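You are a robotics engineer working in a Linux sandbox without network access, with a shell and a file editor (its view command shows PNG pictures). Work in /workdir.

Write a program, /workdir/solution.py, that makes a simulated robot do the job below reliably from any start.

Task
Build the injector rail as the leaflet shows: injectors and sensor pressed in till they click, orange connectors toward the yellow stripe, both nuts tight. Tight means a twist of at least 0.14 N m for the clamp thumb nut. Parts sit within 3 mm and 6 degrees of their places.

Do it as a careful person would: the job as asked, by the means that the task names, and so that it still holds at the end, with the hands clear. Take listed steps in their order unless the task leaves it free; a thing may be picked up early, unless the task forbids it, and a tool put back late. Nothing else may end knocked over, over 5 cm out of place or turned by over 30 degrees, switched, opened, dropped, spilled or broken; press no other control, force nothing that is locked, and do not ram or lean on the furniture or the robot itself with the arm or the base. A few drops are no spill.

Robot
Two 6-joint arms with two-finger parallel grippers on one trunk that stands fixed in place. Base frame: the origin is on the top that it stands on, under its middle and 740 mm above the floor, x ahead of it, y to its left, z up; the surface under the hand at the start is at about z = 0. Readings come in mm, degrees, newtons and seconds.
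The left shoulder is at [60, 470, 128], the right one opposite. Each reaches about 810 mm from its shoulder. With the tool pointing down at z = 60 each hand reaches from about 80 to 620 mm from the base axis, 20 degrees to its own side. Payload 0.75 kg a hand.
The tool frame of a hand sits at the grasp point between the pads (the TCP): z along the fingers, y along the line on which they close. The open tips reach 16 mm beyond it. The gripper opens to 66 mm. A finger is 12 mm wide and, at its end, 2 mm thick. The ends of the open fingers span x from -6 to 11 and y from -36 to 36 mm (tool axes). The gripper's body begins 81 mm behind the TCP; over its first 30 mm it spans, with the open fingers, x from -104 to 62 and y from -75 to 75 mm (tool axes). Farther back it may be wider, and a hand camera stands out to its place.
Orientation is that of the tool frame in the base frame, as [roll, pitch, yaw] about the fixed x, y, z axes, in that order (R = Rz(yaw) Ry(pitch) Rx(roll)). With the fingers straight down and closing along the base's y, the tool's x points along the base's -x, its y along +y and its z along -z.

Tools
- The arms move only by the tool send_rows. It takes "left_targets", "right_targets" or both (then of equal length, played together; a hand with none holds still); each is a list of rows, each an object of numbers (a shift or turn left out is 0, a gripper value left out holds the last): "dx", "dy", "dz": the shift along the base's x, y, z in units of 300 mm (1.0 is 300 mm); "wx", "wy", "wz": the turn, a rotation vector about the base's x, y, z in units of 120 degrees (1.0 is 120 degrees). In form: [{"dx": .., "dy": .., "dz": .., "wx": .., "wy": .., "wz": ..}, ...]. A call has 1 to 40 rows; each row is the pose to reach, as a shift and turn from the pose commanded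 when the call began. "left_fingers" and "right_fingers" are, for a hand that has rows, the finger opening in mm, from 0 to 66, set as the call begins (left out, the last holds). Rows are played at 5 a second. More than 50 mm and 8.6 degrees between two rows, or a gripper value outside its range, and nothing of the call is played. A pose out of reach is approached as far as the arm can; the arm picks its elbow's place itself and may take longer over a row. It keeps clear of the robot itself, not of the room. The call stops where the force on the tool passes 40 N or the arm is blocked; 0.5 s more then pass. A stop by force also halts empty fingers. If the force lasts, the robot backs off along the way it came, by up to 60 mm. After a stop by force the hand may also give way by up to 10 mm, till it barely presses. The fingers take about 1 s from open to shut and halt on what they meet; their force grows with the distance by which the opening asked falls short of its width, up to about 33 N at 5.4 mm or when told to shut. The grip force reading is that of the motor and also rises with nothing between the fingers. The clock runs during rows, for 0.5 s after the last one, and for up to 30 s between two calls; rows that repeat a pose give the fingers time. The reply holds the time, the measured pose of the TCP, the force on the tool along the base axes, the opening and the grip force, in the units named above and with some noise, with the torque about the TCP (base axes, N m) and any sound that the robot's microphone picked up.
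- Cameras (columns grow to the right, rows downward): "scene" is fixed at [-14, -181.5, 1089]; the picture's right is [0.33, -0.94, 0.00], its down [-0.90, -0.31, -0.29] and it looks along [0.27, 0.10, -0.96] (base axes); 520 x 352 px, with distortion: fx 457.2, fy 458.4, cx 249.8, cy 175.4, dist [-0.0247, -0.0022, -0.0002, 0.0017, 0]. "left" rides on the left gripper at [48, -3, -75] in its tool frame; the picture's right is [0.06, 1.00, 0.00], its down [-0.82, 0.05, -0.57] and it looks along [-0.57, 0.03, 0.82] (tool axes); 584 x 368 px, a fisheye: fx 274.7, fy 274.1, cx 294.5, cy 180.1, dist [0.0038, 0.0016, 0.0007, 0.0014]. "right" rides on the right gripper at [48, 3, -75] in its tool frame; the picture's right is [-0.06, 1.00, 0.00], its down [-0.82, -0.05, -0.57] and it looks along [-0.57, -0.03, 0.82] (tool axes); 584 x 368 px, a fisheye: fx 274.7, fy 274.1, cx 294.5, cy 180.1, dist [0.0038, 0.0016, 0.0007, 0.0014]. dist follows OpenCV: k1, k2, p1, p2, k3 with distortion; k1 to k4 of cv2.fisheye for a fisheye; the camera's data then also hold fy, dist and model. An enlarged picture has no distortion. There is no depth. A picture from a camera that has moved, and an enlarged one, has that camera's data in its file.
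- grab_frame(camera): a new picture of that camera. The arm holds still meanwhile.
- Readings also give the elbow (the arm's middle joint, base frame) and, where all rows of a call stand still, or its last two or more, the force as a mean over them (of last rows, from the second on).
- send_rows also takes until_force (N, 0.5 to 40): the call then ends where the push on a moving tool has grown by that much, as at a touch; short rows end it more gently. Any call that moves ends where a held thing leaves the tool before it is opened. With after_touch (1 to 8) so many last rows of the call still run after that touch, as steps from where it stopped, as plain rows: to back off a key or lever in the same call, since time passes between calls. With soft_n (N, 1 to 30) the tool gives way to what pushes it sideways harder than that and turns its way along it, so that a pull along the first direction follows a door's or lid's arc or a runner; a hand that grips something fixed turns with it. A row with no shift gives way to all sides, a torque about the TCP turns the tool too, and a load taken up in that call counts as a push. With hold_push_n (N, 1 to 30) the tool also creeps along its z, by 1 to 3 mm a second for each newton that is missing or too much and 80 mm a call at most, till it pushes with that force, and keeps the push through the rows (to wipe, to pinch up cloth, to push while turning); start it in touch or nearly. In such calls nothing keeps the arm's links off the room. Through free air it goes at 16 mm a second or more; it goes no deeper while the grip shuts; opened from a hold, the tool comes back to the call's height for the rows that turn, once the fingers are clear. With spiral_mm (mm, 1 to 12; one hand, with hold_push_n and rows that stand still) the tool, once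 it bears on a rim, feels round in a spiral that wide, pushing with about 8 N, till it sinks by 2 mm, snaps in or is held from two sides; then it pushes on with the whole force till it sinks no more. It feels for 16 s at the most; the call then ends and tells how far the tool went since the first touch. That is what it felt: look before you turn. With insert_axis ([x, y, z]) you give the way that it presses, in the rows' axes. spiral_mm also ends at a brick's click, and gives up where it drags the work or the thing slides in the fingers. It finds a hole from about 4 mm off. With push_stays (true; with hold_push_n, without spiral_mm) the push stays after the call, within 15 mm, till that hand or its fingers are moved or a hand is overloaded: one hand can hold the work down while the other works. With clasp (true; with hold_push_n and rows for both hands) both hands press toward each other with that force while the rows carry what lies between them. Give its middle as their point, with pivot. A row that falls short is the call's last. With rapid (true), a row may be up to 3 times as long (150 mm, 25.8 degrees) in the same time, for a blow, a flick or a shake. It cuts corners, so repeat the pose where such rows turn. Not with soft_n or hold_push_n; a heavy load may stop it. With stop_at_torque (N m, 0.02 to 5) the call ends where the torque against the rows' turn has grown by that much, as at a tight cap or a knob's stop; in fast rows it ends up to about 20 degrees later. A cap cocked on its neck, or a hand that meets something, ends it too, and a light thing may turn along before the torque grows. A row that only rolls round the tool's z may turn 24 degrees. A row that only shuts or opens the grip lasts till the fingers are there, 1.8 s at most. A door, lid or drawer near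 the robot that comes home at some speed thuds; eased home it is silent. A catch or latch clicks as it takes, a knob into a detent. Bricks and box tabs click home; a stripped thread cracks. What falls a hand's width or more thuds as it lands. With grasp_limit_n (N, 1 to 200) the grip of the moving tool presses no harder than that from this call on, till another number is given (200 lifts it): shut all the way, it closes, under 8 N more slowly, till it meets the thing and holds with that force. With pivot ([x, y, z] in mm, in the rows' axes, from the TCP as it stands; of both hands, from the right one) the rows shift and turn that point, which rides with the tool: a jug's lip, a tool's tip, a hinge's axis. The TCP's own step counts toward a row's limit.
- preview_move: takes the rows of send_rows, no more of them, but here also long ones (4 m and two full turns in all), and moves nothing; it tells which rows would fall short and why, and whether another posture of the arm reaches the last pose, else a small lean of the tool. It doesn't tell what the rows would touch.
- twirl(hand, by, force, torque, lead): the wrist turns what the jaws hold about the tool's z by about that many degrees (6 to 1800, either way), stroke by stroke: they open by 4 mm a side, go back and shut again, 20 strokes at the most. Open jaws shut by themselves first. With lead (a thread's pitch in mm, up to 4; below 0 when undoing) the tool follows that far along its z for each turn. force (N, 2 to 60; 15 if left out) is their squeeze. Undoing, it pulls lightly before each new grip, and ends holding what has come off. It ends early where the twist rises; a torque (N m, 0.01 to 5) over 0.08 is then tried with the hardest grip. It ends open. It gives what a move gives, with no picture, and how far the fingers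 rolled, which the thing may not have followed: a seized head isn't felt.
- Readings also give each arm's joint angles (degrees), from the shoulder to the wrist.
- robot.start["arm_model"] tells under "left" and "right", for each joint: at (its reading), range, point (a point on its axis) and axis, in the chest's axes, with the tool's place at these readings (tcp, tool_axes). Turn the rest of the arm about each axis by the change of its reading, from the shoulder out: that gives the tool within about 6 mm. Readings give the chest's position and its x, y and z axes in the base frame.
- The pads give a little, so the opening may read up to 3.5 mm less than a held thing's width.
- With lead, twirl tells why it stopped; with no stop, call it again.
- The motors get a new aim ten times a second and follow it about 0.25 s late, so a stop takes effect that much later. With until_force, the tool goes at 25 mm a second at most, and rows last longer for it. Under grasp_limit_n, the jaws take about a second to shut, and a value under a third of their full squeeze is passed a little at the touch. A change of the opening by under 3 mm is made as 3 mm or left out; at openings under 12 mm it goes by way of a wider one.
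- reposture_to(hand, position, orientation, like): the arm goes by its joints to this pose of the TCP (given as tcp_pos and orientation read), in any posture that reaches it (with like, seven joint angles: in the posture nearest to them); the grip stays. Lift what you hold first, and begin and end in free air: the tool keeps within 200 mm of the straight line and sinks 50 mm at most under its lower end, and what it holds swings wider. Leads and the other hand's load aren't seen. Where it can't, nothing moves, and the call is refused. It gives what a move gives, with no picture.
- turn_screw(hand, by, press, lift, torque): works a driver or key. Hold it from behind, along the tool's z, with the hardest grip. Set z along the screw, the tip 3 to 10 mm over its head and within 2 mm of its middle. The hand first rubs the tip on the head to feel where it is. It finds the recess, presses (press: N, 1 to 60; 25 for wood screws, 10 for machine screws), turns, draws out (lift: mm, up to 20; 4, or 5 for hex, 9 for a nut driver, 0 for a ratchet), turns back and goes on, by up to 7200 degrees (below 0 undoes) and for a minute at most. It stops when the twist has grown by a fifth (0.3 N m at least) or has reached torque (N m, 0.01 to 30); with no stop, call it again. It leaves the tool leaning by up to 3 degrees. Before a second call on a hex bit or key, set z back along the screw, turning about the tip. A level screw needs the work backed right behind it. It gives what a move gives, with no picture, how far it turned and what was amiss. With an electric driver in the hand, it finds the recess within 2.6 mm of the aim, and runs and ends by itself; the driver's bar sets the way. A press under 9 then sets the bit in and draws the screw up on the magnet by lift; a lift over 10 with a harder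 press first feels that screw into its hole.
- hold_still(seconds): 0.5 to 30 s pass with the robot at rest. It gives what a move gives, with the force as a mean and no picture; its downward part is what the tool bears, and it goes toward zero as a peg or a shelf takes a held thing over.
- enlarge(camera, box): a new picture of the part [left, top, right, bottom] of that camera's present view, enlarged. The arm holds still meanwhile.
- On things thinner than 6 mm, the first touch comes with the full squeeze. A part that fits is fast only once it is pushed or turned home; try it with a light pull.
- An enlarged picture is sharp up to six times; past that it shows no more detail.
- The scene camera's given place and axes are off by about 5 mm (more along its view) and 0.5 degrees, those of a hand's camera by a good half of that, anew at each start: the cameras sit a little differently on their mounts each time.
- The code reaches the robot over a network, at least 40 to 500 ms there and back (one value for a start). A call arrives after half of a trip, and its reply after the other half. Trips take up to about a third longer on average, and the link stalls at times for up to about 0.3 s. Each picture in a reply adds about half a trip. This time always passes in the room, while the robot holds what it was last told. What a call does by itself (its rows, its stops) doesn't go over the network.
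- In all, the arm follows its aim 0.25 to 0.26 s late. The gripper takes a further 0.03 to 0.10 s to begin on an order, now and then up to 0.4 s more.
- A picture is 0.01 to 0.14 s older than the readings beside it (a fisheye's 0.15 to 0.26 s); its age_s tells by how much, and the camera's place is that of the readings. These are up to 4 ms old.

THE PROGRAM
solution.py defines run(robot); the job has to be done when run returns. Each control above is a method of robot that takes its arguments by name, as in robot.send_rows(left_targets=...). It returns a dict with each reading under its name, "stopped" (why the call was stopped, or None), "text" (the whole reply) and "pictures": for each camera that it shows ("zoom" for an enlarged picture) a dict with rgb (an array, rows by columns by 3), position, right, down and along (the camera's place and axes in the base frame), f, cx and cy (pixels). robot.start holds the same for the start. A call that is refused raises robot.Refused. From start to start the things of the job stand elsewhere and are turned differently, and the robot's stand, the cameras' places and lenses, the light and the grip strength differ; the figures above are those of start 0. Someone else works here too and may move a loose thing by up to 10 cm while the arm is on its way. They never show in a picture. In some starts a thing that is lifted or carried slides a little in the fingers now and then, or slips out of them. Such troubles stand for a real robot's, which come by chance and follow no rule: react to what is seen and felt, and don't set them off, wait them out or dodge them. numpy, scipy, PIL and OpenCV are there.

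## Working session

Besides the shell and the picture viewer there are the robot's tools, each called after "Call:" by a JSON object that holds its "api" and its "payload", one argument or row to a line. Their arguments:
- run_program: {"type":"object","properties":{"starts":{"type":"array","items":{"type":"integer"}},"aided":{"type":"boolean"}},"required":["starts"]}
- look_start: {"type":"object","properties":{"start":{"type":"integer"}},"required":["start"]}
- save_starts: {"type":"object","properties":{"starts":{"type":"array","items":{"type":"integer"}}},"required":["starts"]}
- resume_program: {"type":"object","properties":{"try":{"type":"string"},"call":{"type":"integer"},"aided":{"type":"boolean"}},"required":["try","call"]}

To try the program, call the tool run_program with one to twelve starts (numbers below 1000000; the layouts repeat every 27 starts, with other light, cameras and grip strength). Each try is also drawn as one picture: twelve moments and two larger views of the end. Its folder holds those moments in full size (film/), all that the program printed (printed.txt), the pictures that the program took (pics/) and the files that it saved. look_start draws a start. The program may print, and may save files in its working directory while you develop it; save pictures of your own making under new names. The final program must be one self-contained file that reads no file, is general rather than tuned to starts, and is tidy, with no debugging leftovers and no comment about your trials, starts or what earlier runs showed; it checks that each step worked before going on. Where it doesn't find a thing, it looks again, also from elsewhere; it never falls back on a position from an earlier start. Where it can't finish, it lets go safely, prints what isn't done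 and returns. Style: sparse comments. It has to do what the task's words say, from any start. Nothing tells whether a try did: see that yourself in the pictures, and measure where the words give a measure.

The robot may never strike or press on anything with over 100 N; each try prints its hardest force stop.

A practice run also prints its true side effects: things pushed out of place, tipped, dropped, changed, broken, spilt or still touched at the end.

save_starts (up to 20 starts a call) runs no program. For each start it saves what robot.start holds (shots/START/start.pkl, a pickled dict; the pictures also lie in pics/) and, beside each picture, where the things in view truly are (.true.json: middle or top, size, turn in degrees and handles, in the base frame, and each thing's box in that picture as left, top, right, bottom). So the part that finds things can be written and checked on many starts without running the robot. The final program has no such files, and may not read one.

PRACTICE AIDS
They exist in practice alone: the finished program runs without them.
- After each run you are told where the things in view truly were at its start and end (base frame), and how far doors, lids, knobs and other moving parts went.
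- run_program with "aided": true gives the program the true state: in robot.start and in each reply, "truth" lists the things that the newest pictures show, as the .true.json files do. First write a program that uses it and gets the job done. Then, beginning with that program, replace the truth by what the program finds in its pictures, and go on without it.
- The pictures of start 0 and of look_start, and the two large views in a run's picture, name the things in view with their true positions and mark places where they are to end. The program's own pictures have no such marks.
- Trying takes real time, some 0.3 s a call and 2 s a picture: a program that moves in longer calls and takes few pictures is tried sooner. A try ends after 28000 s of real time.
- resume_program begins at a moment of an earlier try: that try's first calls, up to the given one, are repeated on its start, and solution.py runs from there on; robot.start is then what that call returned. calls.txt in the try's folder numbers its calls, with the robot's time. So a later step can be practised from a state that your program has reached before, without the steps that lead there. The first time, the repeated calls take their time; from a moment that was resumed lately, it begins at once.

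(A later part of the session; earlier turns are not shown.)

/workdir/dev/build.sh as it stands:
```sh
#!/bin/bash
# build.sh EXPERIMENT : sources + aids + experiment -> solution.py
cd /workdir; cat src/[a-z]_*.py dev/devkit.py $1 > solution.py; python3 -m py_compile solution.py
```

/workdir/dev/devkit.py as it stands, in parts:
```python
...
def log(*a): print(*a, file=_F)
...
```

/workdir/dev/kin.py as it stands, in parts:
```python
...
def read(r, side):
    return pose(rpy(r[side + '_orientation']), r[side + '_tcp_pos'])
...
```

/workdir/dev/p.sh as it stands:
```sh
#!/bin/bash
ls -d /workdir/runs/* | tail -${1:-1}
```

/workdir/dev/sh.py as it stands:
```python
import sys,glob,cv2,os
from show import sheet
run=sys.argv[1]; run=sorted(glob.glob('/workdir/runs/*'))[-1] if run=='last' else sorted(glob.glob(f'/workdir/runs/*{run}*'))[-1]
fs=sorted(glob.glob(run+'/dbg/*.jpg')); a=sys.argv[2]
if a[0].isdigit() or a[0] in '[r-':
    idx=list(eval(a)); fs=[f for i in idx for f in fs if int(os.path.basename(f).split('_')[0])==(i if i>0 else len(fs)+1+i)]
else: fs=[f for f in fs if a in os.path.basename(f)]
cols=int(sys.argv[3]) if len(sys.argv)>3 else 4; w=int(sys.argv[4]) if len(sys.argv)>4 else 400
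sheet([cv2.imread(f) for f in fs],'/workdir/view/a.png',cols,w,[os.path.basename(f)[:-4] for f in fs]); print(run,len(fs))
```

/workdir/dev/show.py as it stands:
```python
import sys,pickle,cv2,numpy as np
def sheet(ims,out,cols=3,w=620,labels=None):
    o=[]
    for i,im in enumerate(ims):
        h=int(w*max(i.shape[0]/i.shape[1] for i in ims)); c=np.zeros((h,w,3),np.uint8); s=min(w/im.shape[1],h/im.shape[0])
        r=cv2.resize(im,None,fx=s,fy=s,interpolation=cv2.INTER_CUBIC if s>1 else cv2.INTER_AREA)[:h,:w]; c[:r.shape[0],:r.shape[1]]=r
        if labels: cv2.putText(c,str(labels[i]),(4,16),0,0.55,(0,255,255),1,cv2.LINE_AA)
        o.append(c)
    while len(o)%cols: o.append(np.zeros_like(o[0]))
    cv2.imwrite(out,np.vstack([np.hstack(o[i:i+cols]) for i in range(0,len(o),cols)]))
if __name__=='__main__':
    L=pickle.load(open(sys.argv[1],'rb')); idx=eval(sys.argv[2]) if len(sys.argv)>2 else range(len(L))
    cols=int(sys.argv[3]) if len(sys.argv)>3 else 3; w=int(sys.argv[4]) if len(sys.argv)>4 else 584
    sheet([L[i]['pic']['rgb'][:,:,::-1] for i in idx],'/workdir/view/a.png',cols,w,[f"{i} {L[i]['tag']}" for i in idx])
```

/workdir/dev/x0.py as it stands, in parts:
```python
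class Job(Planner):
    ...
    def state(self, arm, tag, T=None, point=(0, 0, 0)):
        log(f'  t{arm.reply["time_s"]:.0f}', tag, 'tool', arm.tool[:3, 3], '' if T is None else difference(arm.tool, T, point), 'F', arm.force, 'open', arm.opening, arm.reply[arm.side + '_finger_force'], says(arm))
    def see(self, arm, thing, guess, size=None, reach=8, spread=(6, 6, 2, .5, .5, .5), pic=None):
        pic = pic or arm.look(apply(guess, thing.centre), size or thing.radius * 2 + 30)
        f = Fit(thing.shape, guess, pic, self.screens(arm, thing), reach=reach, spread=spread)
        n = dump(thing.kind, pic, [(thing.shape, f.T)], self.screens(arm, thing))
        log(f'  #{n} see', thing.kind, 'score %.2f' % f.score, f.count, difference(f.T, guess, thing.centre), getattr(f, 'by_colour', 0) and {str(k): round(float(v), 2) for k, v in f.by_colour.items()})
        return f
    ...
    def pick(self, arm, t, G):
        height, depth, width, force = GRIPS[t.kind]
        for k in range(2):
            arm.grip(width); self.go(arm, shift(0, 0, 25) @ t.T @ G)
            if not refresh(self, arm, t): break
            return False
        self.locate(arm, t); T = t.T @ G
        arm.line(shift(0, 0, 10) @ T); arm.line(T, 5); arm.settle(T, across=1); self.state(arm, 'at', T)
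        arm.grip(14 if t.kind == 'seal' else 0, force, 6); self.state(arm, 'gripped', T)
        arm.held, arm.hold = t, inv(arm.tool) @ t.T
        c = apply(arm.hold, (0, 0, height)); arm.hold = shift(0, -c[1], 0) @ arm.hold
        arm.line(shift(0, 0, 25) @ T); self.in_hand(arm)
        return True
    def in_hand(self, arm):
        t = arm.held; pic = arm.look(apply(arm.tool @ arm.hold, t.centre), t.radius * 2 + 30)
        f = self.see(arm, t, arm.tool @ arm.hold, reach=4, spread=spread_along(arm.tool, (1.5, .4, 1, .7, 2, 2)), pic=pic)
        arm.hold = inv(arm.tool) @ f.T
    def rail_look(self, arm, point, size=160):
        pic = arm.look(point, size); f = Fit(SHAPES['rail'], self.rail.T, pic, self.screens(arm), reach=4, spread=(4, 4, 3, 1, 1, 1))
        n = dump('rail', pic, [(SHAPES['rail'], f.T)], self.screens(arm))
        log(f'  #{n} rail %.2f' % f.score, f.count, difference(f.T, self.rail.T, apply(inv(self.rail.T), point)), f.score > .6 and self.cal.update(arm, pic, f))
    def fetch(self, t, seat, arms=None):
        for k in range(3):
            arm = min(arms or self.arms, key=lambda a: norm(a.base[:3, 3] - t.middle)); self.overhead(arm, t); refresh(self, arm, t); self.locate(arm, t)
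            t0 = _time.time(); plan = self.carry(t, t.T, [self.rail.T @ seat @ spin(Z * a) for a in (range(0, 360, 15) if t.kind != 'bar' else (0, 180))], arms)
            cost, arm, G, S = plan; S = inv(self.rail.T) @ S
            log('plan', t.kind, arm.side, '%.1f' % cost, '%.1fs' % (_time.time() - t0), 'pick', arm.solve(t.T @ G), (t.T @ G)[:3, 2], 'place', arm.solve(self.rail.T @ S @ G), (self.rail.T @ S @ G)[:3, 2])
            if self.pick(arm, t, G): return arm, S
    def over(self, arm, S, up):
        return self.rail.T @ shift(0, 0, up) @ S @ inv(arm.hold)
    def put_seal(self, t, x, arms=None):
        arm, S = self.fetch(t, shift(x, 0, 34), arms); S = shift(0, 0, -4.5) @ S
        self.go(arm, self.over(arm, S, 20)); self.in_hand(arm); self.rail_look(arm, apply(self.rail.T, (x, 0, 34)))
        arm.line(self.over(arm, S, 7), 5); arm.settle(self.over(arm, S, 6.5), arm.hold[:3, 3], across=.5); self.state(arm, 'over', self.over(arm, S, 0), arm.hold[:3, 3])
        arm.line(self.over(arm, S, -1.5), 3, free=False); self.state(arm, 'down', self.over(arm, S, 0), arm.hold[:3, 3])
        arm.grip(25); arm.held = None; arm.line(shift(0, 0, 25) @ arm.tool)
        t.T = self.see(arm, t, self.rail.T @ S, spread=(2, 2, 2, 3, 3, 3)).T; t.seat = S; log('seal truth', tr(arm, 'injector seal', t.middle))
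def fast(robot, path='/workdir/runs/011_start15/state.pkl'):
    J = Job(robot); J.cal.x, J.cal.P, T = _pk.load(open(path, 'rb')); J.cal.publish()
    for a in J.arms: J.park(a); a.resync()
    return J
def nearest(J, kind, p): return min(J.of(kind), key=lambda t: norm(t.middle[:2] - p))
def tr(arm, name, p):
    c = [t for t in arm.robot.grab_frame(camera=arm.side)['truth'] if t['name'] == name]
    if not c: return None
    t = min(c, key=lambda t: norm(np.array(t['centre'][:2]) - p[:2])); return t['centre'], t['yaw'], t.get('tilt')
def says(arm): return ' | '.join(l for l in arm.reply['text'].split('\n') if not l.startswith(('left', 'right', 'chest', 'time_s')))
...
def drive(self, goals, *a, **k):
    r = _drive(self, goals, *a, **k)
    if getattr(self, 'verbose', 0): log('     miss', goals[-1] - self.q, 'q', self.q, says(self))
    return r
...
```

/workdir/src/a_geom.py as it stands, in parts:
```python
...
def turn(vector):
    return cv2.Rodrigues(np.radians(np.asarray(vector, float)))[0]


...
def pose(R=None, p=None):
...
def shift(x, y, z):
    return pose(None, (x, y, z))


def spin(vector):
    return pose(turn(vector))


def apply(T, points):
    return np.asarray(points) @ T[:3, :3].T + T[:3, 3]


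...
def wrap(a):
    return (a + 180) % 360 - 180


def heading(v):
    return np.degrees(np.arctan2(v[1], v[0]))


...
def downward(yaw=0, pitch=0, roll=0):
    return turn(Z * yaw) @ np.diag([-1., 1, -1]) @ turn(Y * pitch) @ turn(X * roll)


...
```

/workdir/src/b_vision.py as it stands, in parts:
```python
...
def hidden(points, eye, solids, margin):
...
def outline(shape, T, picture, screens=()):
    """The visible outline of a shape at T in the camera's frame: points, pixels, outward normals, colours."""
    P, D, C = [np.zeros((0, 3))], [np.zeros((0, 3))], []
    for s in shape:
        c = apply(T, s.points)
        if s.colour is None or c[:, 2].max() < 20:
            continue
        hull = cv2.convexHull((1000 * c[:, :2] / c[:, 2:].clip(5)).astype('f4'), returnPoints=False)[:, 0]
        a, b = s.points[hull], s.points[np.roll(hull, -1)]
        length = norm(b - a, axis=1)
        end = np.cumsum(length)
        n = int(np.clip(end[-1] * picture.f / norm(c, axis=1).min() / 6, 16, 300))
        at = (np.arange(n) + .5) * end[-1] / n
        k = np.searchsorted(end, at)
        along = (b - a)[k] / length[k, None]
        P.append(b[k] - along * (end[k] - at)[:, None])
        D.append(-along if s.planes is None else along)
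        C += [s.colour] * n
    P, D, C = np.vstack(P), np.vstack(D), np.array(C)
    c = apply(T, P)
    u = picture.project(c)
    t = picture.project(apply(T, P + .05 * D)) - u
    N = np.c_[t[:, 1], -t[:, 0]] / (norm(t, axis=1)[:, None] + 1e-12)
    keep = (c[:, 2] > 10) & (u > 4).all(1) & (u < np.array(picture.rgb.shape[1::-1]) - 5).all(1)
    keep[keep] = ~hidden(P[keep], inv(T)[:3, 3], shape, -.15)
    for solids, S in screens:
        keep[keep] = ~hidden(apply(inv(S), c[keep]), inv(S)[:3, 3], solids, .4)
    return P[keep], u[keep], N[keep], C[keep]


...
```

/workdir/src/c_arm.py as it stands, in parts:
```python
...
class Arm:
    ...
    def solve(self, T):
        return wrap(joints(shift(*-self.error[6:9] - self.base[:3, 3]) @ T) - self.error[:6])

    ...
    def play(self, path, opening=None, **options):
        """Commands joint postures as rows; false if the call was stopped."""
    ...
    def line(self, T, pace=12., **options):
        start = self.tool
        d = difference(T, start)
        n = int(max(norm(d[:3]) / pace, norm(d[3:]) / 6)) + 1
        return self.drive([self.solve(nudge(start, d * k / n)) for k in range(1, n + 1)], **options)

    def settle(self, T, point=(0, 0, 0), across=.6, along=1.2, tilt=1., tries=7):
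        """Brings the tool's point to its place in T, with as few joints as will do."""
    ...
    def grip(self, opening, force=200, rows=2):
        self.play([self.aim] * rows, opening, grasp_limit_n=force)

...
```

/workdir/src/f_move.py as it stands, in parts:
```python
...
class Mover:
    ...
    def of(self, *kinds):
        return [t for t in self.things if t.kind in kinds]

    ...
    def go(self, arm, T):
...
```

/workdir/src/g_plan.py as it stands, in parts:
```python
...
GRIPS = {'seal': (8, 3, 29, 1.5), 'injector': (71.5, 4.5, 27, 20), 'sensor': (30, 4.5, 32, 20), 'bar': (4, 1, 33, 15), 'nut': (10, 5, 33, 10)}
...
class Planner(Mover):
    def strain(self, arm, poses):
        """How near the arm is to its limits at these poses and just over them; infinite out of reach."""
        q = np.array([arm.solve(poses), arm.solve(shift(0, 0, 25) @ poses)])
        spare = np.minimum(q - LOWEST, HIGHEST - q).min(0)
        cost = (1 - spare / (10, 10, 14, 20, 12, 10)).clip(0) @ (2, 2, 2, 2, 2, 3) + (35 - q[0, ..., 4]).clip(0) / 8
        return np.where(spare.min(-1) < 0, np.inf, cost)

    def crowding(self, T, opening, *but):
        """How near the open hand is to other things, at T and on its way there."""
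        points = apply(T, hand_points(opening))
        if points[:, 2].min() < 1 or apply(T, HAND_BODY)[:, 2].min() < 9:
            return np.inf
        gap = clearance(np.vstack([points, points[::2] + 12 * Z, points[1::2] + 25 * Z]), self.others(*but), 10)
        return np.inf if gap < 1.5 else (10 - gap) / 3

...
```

```bash
cd /workdir; cat $(dev/p.sh)/out.txt | cut -c1-250; cd dev; python3 sh.py last "range(-8,0)" 4 380
```

```text
  #1 see seal score 1.00 114 [ 5.95 -2.84  0.19  0.04 -0.01  0.01] {'green': 1.0}
plan seal left 1.7 0.2s pick [ -71.81   27.74   91.24    1.59   63.99 -129.62] [ 0.  0. -1.] place [-65.15  41.43  59.98   1.56  81.52  24.5 ] [ 0.  0. -1.]
  #2 see seal score 1.00 140 [-0.03  0.61  0.19 -0.11 -0.02  0.02] {'green': 1.0}
  t27 at tool [201.18  39.4   21.23] [-0.53 -0.16 -0.14 -0.08 -0.31  0.13] F [ 0.2  1.  -1.2] open 28.9 0.0 
  t30 gripped tool [200.93  39.4   22.6 ] [-0.78 -0.16  1.23  0.04 -0.48  0.22] F [-0.8  3.6  0.3] open 15.2 2.8 
  #3 see seal score 0.51 36 [ 0.51  0.75  0.26  0.12 -0.08  0.08] {'green': 0.51}
  #4 see seal score 0.57 41 [ 0.07  0.23  0.37  0.02 -0.01 -0.03] {'green': 0.57}
  #5 rail 0.98 329 [-0.21  0.22  0.8   0.29 -0.26  0.01] True
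  t42 over tool [285.35 -15.46  57.74] [ 0.07 -0.05  6.64  0.46 -0.16 -0.06] F [ 1.7 -1.2 -0.7] open 15.2 3.1 
  t44 down tool [285.73 -15.17  49.65] [ 0.46  0.02 -1.47 -0.13 -0.19 -0.1 ] F [-0.8  0.7 -1.7] open 15.2 2.7 
  #6 see seal score 0.79 114 [ 0.64  0.08  1.27 -3.22  0.42 -0.18] {'green': 0.79}
seal truth ([280.0, -10.0, 37.0], -90.0, 16)
  #7 see injector score 0.88 200 [ 0.25  0.58 -1.37 -0.07 -0.26 -0.16] {'black': 0.94, 'orange': 0.71, 'brass': 0.89}
plan injector right 2.3 0.0s pick [ 76.76   7.72 126.87  -7.99  26.2   17.25] [ 0.14  0.31 -0.94] place [ 86.25  45.74  66.7  -64.59  97.69 -62.67] [ 0.87 -0.35 -0.34]
  #8 see injector score 0.91 190 [ 0.05  0.14 -0.17 -0.06 -0.18 -0.01] {'black': 0.91, 'orange': 0.92, 'brass': 0.9}
  t66 at tool [ 163.13 -104.65   21.84] [ 0.25  0.23  0.52  0.02 -0.08  0.11] F [ 0.   0.1 -0.4] open 27.0 0.1 
  t68 gripped tool [ 163.52 -104.76   21.84] [ 0.65  0.13  0.53  0.11 -0.12 -0.09] F [ 0.   0.1 -0.2] open 7.6 23.4 
  #9 see injector score 0.92 54 [-0.33 -0.53 -0.27  0.19 -0.14  0.24] {'black': 1.0, 'brass': 0.82}
     miss [-0.02  0.11 -0.2  -0.1   0.05 -0.02] q [ 86.4   44.47  66.33 -64.78  98.42 -63.91] 
  #10 see injector score 0.92 54 [-0.18  0.09  0.29  0.18  0.11 -0.04] {'black': 1.0, 'brass': 0.82}
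  #11 rail 0.86 60 [ 0.67 -0.51  0.59 -0.26  0.02  0.28] True
     miss [-0.02  0.24 -0.37 -0.12  0.2  -0.09] q [ 86.37  45.37  66.84 -64.73  97.79 -62.89] 
     miss [ 0.01 -0.14  0.05 -0.1  -0.02  0.25] q [ 86.36  45.66  66.79 -64.75  97.81 -62.67] 
     miss [-0.01  0.02  0.01 -0.01  0.02  0.  ] q [ 86.38  45.43  66.78 -64.74  97.79 -62.27] 
  t84 over tool [272.77  -8.48 115.17] [-0.22  0.38  3.66  0.59 -0.08 -0.09] F [-0.8 -6.5 -0.7] open 7.6 23.1 
([283.0, -3.0, 86.0], 149.0, 1)
     miss [-0.02  0.07  0.01  0.23  0.06  0.1 ] q [ 86.37  46.41  66.85 -64.92  97.39 -61.93] 
  t86 down -6 tool [273.28  -7.56 106.68] [ 0.41  0.64 -4.78  0.01 -0.16  0.2 ] F [ 0.9  3.7 -0.2] open 7.6 23.4 
([283.0, -3.0, 78.0], 149.0, 0)
     miss [-0.01 -0.02  0.04  0.02 -0.06  0.23] q [ 86.36  47.23  67.06 -64.6   97.1  -61.17] 
  t88 down -14 tool [272.98  -8.13  97.67] [ -0.15  -0.22 -13.8   -0.21   0.04   0.05] F [ 0.2  2.5 -1.8] open 7.6 23.7 
([283.0, -3.0, 69.0], 148.0, 0)
     miss [-0.    0.06 -0.02  0.03 -0.26  0.09] q [ 86.35  47.9   67.33 -64.51  96.88 -60.16] 
  t90 down -22 tool [272.97  -8.91  90.46] [ -0.01  -0.97 -20.99  -0.15  -0.09  -0.17] F [-0.1 -0.8 -1. ] open 7.6 23.3 
([283.0, -4.0, 61.0], 148.0, 0)
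     miss [ 0.01  0.08 -0.06  0.39 -0.21  0.07] q [ 86.34  48.67  67.53 -64.78  96.43 -59.29] 
  t92 down -30 tool [273.68  -8.49  83.36] [  1.1   -0.54 -28.02  -0.17  -0.41   0.01] F [0.4 8.1 1.4] open 7.6 23.8 
([284.0, -4.0, 55.0], 148.0, 0)
([284.0, -4.0, 55.0], 148.0, 0)
     miss [ 0.01 -0.02 -0.15 -0.05  0.05  0.07] q [ 89.16  49.74  63.49 -63.76 100.14 -61.05] 
([284.0, -4.0, 55.0], 148.0, 0)
/workdir/runs/023_start15 8
```

```bash
cd /workdir; python3 - <<'EOF'
s=open('/workdir/src/b_vision.py').read()
s=s.replace("    keep[keep] = ~hidden(P[keep], inv(T)[:3, 3], shape, -.15)\n","    keep[keep] = ~hidden((P + Z * np.char.startswith(C, 'lit')[:, None])[keep], inv(T)[:3, 3], shape, -.15)\n")
s=s.replace("np.array(C)\n","np.array(C, str)\n")
open('/workdir/src/b_vision.py','w').write(s)
s=open('/workdir/dev/x0.py').read()
s=s.replace("arm.grip(14 if t.kind == 'seal' else 0, force, 6);","arm.grip(*(self.seal_grip if t.kind == 'seal' else (0, force)), 6);")
s=s.replace("    def over(self","""    def stand(self, t, x, mouth, depth):
        arm, S = self.fetch(t, shift(x, 0, mouth)); tip = lambda: arm.hold[:3, 3]
        self.go(arm, self.over(arm, S, 15)); self.in_hand(arm); self.rail_look(arm, apply(self.rail.T, (x, 0, 34)), 300)
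        arm.line(self.over(arm, S, 4), 5); arm.settle(self.over(arm, S, 3), tip(), across=.5); self.state(arm, 'over', self.over(arm, S, 0), tip())
        for d in (-7, -depth):
            arm.line(self.over(arm, S, d), 3, free=False); self.state(arm, f'down {d}', self.over(arm, S, 0), tip())
        t.T = arm.tool @ arm.hold; t.seat = S
        arm.grip(GRIPS[t.kind][2] - 3); arm.held = None
        arm.line(arm.tool @ shift(0, 0, -25)); log(tr(arm, NAMES[t.kind], t.middle))
    def over(self""")
s+="NAMES = {'seal': 'injector seal', 'injector': 'gas injector', 'sensor': 'pressure sensor', 'bar': 'clamp bar', 'nut': 'clamp thumb nut'}\n"
open('/workdir/dev/x0.py','w').write(s)
EOF
cat > dev/x2.py <<'EOF'
def press(J, t, x, zseat, zg, turn_to=True):
    T0 = J.rail.T @ shift(x, 0, zseat + 2); yaw = heading((inv(J.rail.T) @ t.T)[:3, 0]); t.T = T0 @ spin(Z * yaw); goal = T0 @ spin(Z * (180 if turn_to else yaw))
    best = None
    for arm in J.arms:
        for az in range(0, 360, 15):
            G = pose(downward(az), Z * zg) @ shift(-1.5, 0, -16)
            c = J.strain(arm, t.T @ G) + J.strain(arm, goal @ G) + J.crowding(t.T @ G, 18, t) + J.crowding(goal @ G, 18, t) + 10 * (abs(arm.solve(t.T @ G)[5] - arm.solve(goal @ G)[5]) > 181)
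            if best is None or c < best[0]: best = c, arm, G
    c, arm, G = best; log('press', arm.side, c, 'yaw', yaw)
    arm.grip(22 if t.kind == 'injector' else 24); J.go(arm, shift(0, 0, 30) @ t.T @ G)
    t.T = J.see(arm, t, t.T, reach=4, spread=(1.5, 1.5, 3, 1, 1, 6)).T; log('   at', (inv(J.rail.T) @ t.T)[:3, 3], heading((inv(J.rail.T) @ t.T)[:3, 0]))
    T = pose(turn(Z * heading(t.T[:3, 0])), t.T[:3, 3]) @ G
    arm.line(T, 5); arm.settle(T, across=.8); arm.grip(0, 10, 5); J.state(arm, 'gripped', T)
    if turn_to:
        by = wrap(heading(t.T[:3, 0]) - heading(goal[:3, 0])); arm.drive([arm.q + (0, 0, 0, 0, 0, by)], free=False); J.state(arm, 'turned'); log(tr(arm, NAMES[t.kind], t.middle))
        t.T = J.see(arm, t, goal, reach=4, spread=(1.5, 1.5, 3, 1, 1, 6)).T
    arm.grip(0, 200, 3); T = arm.tool
    for n in (8, 16, 24, 30):
        arm.play([arm.aim] * 15, hold_push_n=n); J.state(arm, f'push {n}', T); log(tr(arm, NAMES[t.kind], t.middle), tr(arm, 'injector rail body', t.middle))
        if 'click' in says(arm): break
    log(arm.reply.keys())
    arm.play([arm.aim]); J.state(arm, 'after', T)
    arm.grip(20); J.state(arm, 'open', T); arm.line(shift(0, 0, 30) @ T); J.state(arm, 'up', shift(0, 0, 30) @ T); log(tr(arm, NAMES[t.kind], t.middle), tr(arm, 'injector rail body', t.middle))
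    t.T = J.see(arm, t, goal, reach=4, spread=(1.5, 1.5, 3, 1, 1, 6)).T; log('   at', (inv(J.rail.T) @ t.T)[:3, 3], heading((inv(J.rail.T) @ t.T)[:3, 0]))
def run(robot):
    J = fast(robot); L, R = J.arms
    J.seal_grip = (17.5, 200); J.put_seal(nearest(J, 'seal', (194, 39)), -20)
    J.seal_grip = (0, 1); J.put_seal(nearest(J, 'seal', (379, 84)), -60)
    t = nearest(J, 'injector', (177, -76)); J.stand(t, -20, 40.5, 24)
    press(J, t, -20, 14, 63)
    t = J.of('sensor')[0]; J.stand(t, 128, 34, 12)
    press(J, t, 128, 19.8, 40, False)
EOF
dev/build.sh "dev/x0.py dev/x2.py"
```

```text
(no output)
```

Call:
{"api": "run_program", "payload": {
  "starts": [15],
  "aided": true
}}

```text
start 15: the program ran to its end; ended at 259 s after 161 calls; force stops 0; side effects: none; picture: runs/024_start15/film.png
truly, at the start (base frame, mm): injector rail body middle [280.0, -42.0, 45.0], turned -90.0 degrees; injector seal middle [89.0, 207.0, 6.0], turned 158.0 degrees; injector seal middle [400.0, 319.0, 6.0], turned 29.0 degrees; injector seal middle [194.0, 39.0, 6.0], turned 57.0 degrees; injector seal middle [379.0, 84.0, 6.0], turned -118.0 degrees; clamp bar middle [236.0, -240.0, 4.0], turned -5.0 degrees; gas injector middle [221.0, 241.0, 10.0], turned 170.0 degrees; gas injector middle [375.0, -25.0, 10.0], turned -164.0 degrees; gas injector middle [476.0, 249.0, 10.0], turned -163.0 degrees; gas injector middle [177.0, -76.0, 10.0], turned -24.0 degrees; clamp thumb nut middle [466.0, -371.0, 8.0], turned 101.0 degrees; clamp thumb nut middle [174.0, -148.0, 8.0], turned -41.0 degrees; pressure sensor middle [87.0, -228.0, 11.0], turned 112.0 degrees; injector block middle [315.0, 250.0, 16.0], turned -90.0 degrees; leaflet middle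 [529.0, -125.0, 133.0], turned -88.0 degrees; sensor block middle [360.0, -360.0, 10.0], turned -90.0 degrees
truly, at the end (base frame, mm): injector rail body middle [281.0, -42.0, 45.0], turned -90.0 degrees; injector seal middle [89.0, 207.0, 6.0], turned 158.0 degrees; injector seal middle [400.0, 319.0, 6.0], turned 29.0 degrees; injector seal middle [281.0, -10.0, 35.0], turned -77.0 degrees; injector seal middle [280.0, 30.0, 37.0], turned -74.0 degrees; clamp bar middle [236.0, -240.0, 4.0], turned -5.0 degrees; gas injector middle [221.0, 241.0, 10.0], turned 170.0 degrees; gas injector middle [375.0, -25.0, 10.0], turned -164.0 degrees; gas injector middle [476.0, 249.0, 10.0], turned -163.0 degrees; gas injector middle [274.0, -9.0, 55.0], turned -99.0 degrees; clamp thumb nut middle [466.0, -371.0, 8.0], turned 101.0 degrees; clamp thumb nut middle [174.0, -148.0, 8.0], turned -41.0 degrees; pressure sensor middle [281.0, -158.0, 43.0], turned -80.0 degrees; sensor block middle [360.0, -360.0, 10.0], turned -90.0 degrees; leaflet middle [529.0, -125.0, 133.0], turned -88.0 degrees; injector block middle [315.0, 250.0, 16.0], turned -90.0 degrees
```

```bash
cd /workdir; cat $(dev/p.sh)/out.txt | cut -c1-250; cd dev; python3 sh.py last "[4,6,10,12]+list(range(-12,0))" 4 380
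```

```text
  #1 see seal score 1.00 164 [ 5.97 -3.03  0.06  0.1   0.03  0.01] {'green': 1.0, 'lit green': 1.0}
plan seal left 1.7 0.3s pick [ -71.8    27.82   91.13    1.57   64.09 -129.6 ] [-0.  0. -1.] place [-65.15  41.43  59.98   1.56  81.52  24.5 ] [ 0.  0. -1.]
  #2 see seal score 1.00 201 [-0.16  0.71 -0.02 -0.17 -0.08  0.03] {'green': 1.0, 'lit green': 1.0}
  t25 at tool [200.81  39.49  20.73] [-0.78  0.02 -0.31 -0.05 -0.08  0.23] F [ 0.2  0.8 -1.2] open 28.9 0.2 
  t27 gripped tool [200.81  39.39  20.83] [-0.78 -0.08 -0.21 -0.05 -0.08  0.23] F [ 0.9 -2.3 -0.6] open 17.1 1.7 
  #3 see seal score 0.85 130 [ 0.02  0.39  0.23  2.48 -1.82  0.01] {'green': 0.88, 'lit green': 0.81}
  #4 see seal score 0.86 131 [-0.11 -0.38 -0.65  2.88  0.15  0.08] {'green': 0.76, 'lit green': 0.98}
  #5 rail 0.95 326 [-0.2  -0.07  0.67  0.22 -0.23  0.  ] True
  t40 over tool [285.28 -15.66  56.03] [ 0.16 -0.26  5.33  0.1  -0.43 -0.18] F [ 2.4 -2.3  0.5] open 17.1 0.6 
  t42 down tool [285.54 -16.27  49.66] [ 0.27 -0.9  -1.05 -0.   -0.05 -0.14] F [-1.4  3.3 -1. ] open 17.1 0.6 
  #6 see seal score 0.68 139 [-0.48  0.35  0.83 -6.56  0.39  0.75] {'green': 0.8, 'lit green': 0.42}
seal truth ([280.0, -10.0, 37.0], -90.0, 26)
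  #7 see seal score 1.00 163 [ 6.1  -3.69  0.57  0.12  0.11  0.02] {'green': 1.0, 'lit green': 1.0}
plan seal left 1.7 0.3s pick [-50.44  37.9   73.03   1.58  72.16  36.77] [-0.  0. -1.] place [-63.02  33.6   73.96   1.59  75.37  -3.37] [ 0.  0. -1.]
  #8 see seal score 1.00 203 [-0.47 -0.35 -1.38  0.11 -0.08 -0.03] {'green': 1.0, 'lit green': 1.0}
  t60 at tool [384.63  76.58  19.91] [-0.13 -0.02 -0.27  0.04 -0.26  0.17] F [-1.3  0.7 -1.6] open 29.3 0.0 
  t62 gripped tool [384.34  76.28  20.12] [-0.42 -0.32 -0.05 -0.07 -0.17  0.18] F [ 0.1  0.2 -0.7] open 16.3 1.3 
  #9 see seal score 0.79 118 [0.16 0.43 0.25 0.03 0.2  0.06] {'green': 0.95, 'lit green': 0.57}
  #10 see seal score 0.78 116 [-0.06 -0.1  -0.01  0.16 -0.03 -0.16] {'green': 0.74, 'lit green': 0.83}
  #11 rail 0.93 169 [0.19 0.06 0.14 0.08 0.1  0.09] True
  t74 over tool [287.34  23.54  57.27] [-0.22  0.35  7.02  0.24 -0.37 -0.07] F [-0.6  2.2 -1.8] open 16.3 1.2 
  t75 down tool [286.66  22.53  49.77] [-1.12 -0.83 -0.49 -0.24  0.24 -0.11] F [ 2.4 -5.3  0.1] open 12.2 0.9 stopped in row 6 (left hand): the held thing left the tool; the commanded pose is now the measured one
  #12 see seal score 0.86 164 [-0.19 -0.19 -0.73  0.46 -1.26  0.97] {'green': 0.8, 'lit green': 1.0}
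seal truth ([280.0, 30.0, 35.0], -83.0, 0)
  #13 see injector score 0.90 204 [ 0.4   1.47 -1.35 -0.07 -0.12  0.01] {'black': 0.95, 'orange': 0.78, 'brass': 0.91}
plan injector right 2.3 0.0s pick [ 76.72   7.72 126.82  -7.89  26.27  17.06] [ 0.14  0.31 -0.94] place [ 86.27  45.64  66.9  -64.63  97.54 -62.64] [ 0.87 -0.35 -0.34]
  #14 see injector score 0.91 192 [ 0.08  0.34 -0.31  0.1   0.09  0.15] {'black': 0.93, 'orange': 0.85, 'brass': 0.92}
  t100 at tool [ 162.93 -104.5    21.44] [-0.01  0.66 -0.02  0.28  0.05  0.35] F [ 0.4  2.  -0.7] open 27.0 0.1 
  t102 gripped tool [ 162.72 -105.3    21.44] [-0.21 -0.14 -0.02  0.06  0.05  0.12] F [-0.2 -2.3 -0.3] open 7.6 25.7 
  #15 see injector score 0.98 56 [-0.27 -0.86 -0.36  0.37 -0.14 -0.17] {'black': 1.0, 'brass': 0.96}
  #16 see injector score 0.95 55 [-0.16 -0.07  0.12 -0.21  0.17  0.05] {'black': 1.0, 'brass': 0.88}
  #17 rail 0.83 52 [ 0.91 -1.43  0.41 -0.11  0.06  0.19] True
  t116 over tool [273.11  -7.84 115.63] [-0.22  0.28  3.74 -0.22 -0.2  -0.1 ] F [ 1.4 -4.3 -0.8] open 7.6 25.7 
  t118 down -7 tool [272.91  -8.71 106.03] [-0.63 -0.08 -5.94  0.2  -0.04 -0.15] F [1.4 7.9 0.1] open 7.6 25.4 
  t120 down -24 tool [273.12  -6.9  104.33] [ 1.09  2.14 -7.39  0.45 -1.23  0.33] F [-1.2  3.6  9.7] open 7.6 26.1 
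([283.0, -4.0, 55.0], 155.0, 0)
press left 0.0 yaw 60.32377563362087
  #18 see injector score 0.72 149 [ 0.48 -0.34 -2.13 -0.07 -0.39 -0.6 ] {'black': 0.78, 'orange': 0.24, 'brass': 0.98}
   at [-19.65   0.69  13.85] 59.72806928434427
  t153 gripped tool [287.06 -15.51  96.92] [-0.05 -1.38  4.02 -0.16 -1.14  0.09] F [  5.  -11.8   3.1] open 8.0 12.2 
  t158 turned tool [286.89 -18.67 114.49]  F [-5.8 10.7 -1.4] open 8.0 12.0 
([275.0, -18.0, 72.0], -75.0, 7)
  #19 see injector score 0.26 36 [ 1.22 -0.7  -0.11 -0.2  -0.16 -2.02] {'black': 0.38, 'orange': 0.0, 'brass': 0.25}
  t163 push 8 tool [285.78 -19.7   99.94] [ -1.11  -0.93 -14.55  -0.8   -0.1    0.1 ] F [ 1.4 -3.9 11.6] open 8.0 11.8 
([274.0, -18.0, 59.0], -73.0, 9) ([280.0, -42.0, 45.0], -90.0, 0)
  t166 push 16 tool [286.   -20.3   96.02] [ -0.89  -1.54 -18.47  -1.7   -0.31   0.05] F [ 0.4 -7.1 19.6] open 8.4 12.2 
([274.0, -18.0, 59.0], -73.0, 9) ([280.0, -42.0, 45.0], -90.0, 0)
  t170 push 24 tool [285.9  -20.2   95.95] [ -1.    -1.43 -18.54  -2.4   -0.71   0.07] F [-1.4 -0.6 27.7] open 8.4 11.9 
([274.0, -18.0, 59.0], -73.0, 9) ([280.0, -43.0, 45.0], -90.0, 0)
  t174 push 30 tool [285.81 -20.2   96.04] [ -1.09  -1.43 -18.45  -2.9   -0.91  -0.01] F [-3.   1.3 34.8] open 8.4 12.3 
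([274.0, -18.0, 59.0], -74.0, 10) ([280.0, -43.0, 45.0], -90.0, 0)
dict_keys(['stopped', 'text', 'time_s', 'left_tcp_pos', 'left_orientation', 'left_force', 'left_mean force', 'left_ft_torque', 'left_opening', 'left_finger_force', 'left_joint angles', 'left_elbow', 'right_tcp_pos', 'right_orientation', 'right_force'
  t175 after tool [285.81 -20.3   96.04] [ -1.09  -1.53 -18.45  -2.9   -0.91  -0.01] F [-4.1  1.7 33.8] open 8.4 12.6 
  t176 open tool [291.55 -20.2   96.39] [  4.65  -1.43 -18.1   -3.19  -1.82   0.18] F [-1.8  3.4 27.7] open 20.1 0.0 
  t178 up tool [289.42 -17.68 102.62] [  2.52   1.09 -41.87   1.4    0.    -0.  ] F [-4.7  9.4 -3. ] open 20.1 0.1 
([273.0, -10.0, 55.0], -92.0, 0) ([280.0, -43.0, 45.0], -90.0, 0)
  #20 see injector score 0.72 127 [ 0.18  1.21 -2.39  0.37 -0.47 -1.47] {'black': 0.58, 'orange': 0.93, 'brass': 0.82}
   at [-21.28   0.49  13.67] 178.52759186847254
  #21 see sensor score 0.88 245 [ 3.11 -1.84 -0.02  0.15  0.05 -0.  ] {'black': 1.0, 'blue': 0.99, 'brass': 0.79}
plan sensor right 0.3 0.1s pick [ 93.9   20.36 114.99 -11.31  81.39 -13.12] [ 0.23 -0.57 -0.79] place [  33.75    2.27  137.38   84.27   41.22 -124.92] [ 0.01  0.79 -0.62]
  #22 see sensor score 0.80 214 [ 0.04 -0.56 -0.76  0.16  0.09 -0.06] {'black': 0.97, 'blue': 0.77, 'brass': 0.72}
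  t197 at tool [  83.71 -215.32   17.6 ] [-0.23 -0.36  0.84  0.05  0.21  0.12] F [ 0.2 -5.8 -0.6] open 31.5 0.1 
  t199 gripped tool [  83.61 -214.92   17.7 ] [-0.33  0.04  0.95  0.08  0.14  0.08] F [-0.2 -0.4  0.2] open 19.8 19.1 
  #23 see sensor score 0.74 164 [-0.36  0.58 -0.99  0.75  0.34  0.03] {'black': 0.92, 'blue': 0.51, 'brass': 0.78}
  #24 see sensor score 0.74 171 [ 0.01 -0.35  0.13 -1.08 -0.04  0.02] {'black': 0.97, 'blue': 0.56, 'brass': 0.71}
  #25 rail 1.00 210 [-0.18 -1.53  0.   -0.21 -0.12 -0.34] True
  t218 over tool [ 283.04 -170.02   76.19] [-0.44 -0.14  3.15  0.14  0.11  0.3 ] F [ 0.  0. -1.] open 19.8 19.5 
  t220 down -7 tool [ 284.17 -168.     70.8 ] [ 1.02  2.29 -2.14  0.74 -0.38  0.27] F [-1.5 -2.2  6.5] open 19.8 19.0 
  t222 down -12 tool [ 284.17 -167.29   71.01] [ 1.22  3.33 -1.85  1.25 -0.56 -0.17] F [-3.6 -5.6 11.1] open 19.8 18.7 
([280.0, -158.0, 44.0], -80.0, 0)
press right 0.0 yaw 179.83160330921672
  #26 see sensor score 0.85 197 [-0.33 -1.41  2.26  0.43 -0.1   0.81] {'black': 0.78, 'blue': 1.0, 'brass': 0.51}
   at [129.24  -0.28  24.06] -179.35844530101414
  t238 gripped tool [ 282.96 -161.02   80.52] [-0.07 -0.19  0.41 -0.06  0.06 -0.15] F [ 1.7  1.6 -0.2] open 11.0 8.3 
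  t242 push 8 tool [ 283.57 -160.22   78.91] [ 0.71  0.8  -1.6   0.5  -0.3   0.  ] F [-2.5 -2.6  7.6] open 10.6 28.4 heard: snap
([280.0, -158.0, 43.0], -80.0, 1) ([280.0, -43.0, 45.0], -90.0, 0)
  t246 push 16 tool [ 283.67 -160.22   78.81] [ 0.81  0.8  -1.7   0.8  -0.5  -0.  ] F [-4.5 -6.1 16.2] open 10.6 28.6 
([281.0, -158.0, 43.0], -80.0, 1) ([280.0, -43.0, 45.0], -90.0, 0)
  t250 push 24 tool [ 283.58 -158.3    74.01] [ 0.72  2.72 -6.5   1.8  -1.09 -0.01] F [-6.8 -7.1 28.9] open 10.6 28.6 
([281.0, -158.0, 43.0], -80.0, 1) ([280.0, -42.0, 45.0], -90.0, 0)
  t254 push 30 tool [ 283.68 -158.2    73.91] [ 0.83  2.82 -6.6   1.9  -1.19 -0.01] F [-7.2 -8.9 30.5] open 10.6 28.3 
([281.0, -158.0, 43.0], -80.0, 1) ([281.0, -42.0, 45.0], -90.0, 0)
dict_keys(['stopped', 'text', 'time_s', 'left_tcp_pos', 'left_orientation', 'left_force', 'left_mean force', 'left_ft_torque', 'left_opening', 'left_finger_force', 'left_joint angles', 'left_elbow', 'right_tcp_pos', 'right_orientation', 'right_force'
  t255 after tool [ 283.68 -158.2    73.91] [ 0.83  2.82 -6.6   1.9  -1.19 -0.01] F [-7.1 -8.6 30.6] open 10.6 28.2 
  t257 open tool [ 284.08 -158.4    74.21] [ 1.22  2.62 -6.3   1.8  -1.29  0.09] F [ 0.  -0.9 -1. ] open 20.5 0.2 
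  t259 up tool [ 282.66 -160.82   82.02] [ -0.2   0.2 -28.5   0.3  -0.1   0.2] F [1.2 0.2 0.9] open 20.5 0.1 
([281.0, -158.0, 43.0], -80.0, 0) ([281.0, -42.0, 45.0], -90.0, 0)
  #27 see sensor score 0.77 171 [ 0.52 -0.57  0.42  0.12 -0.29  1.24] {'black': 0.54, 'blue': 1.0, 'brass': 0.6}
   at [128.52   0.64  22.22] -178.9305079379743
/workdir/runs/024_start15 16
```

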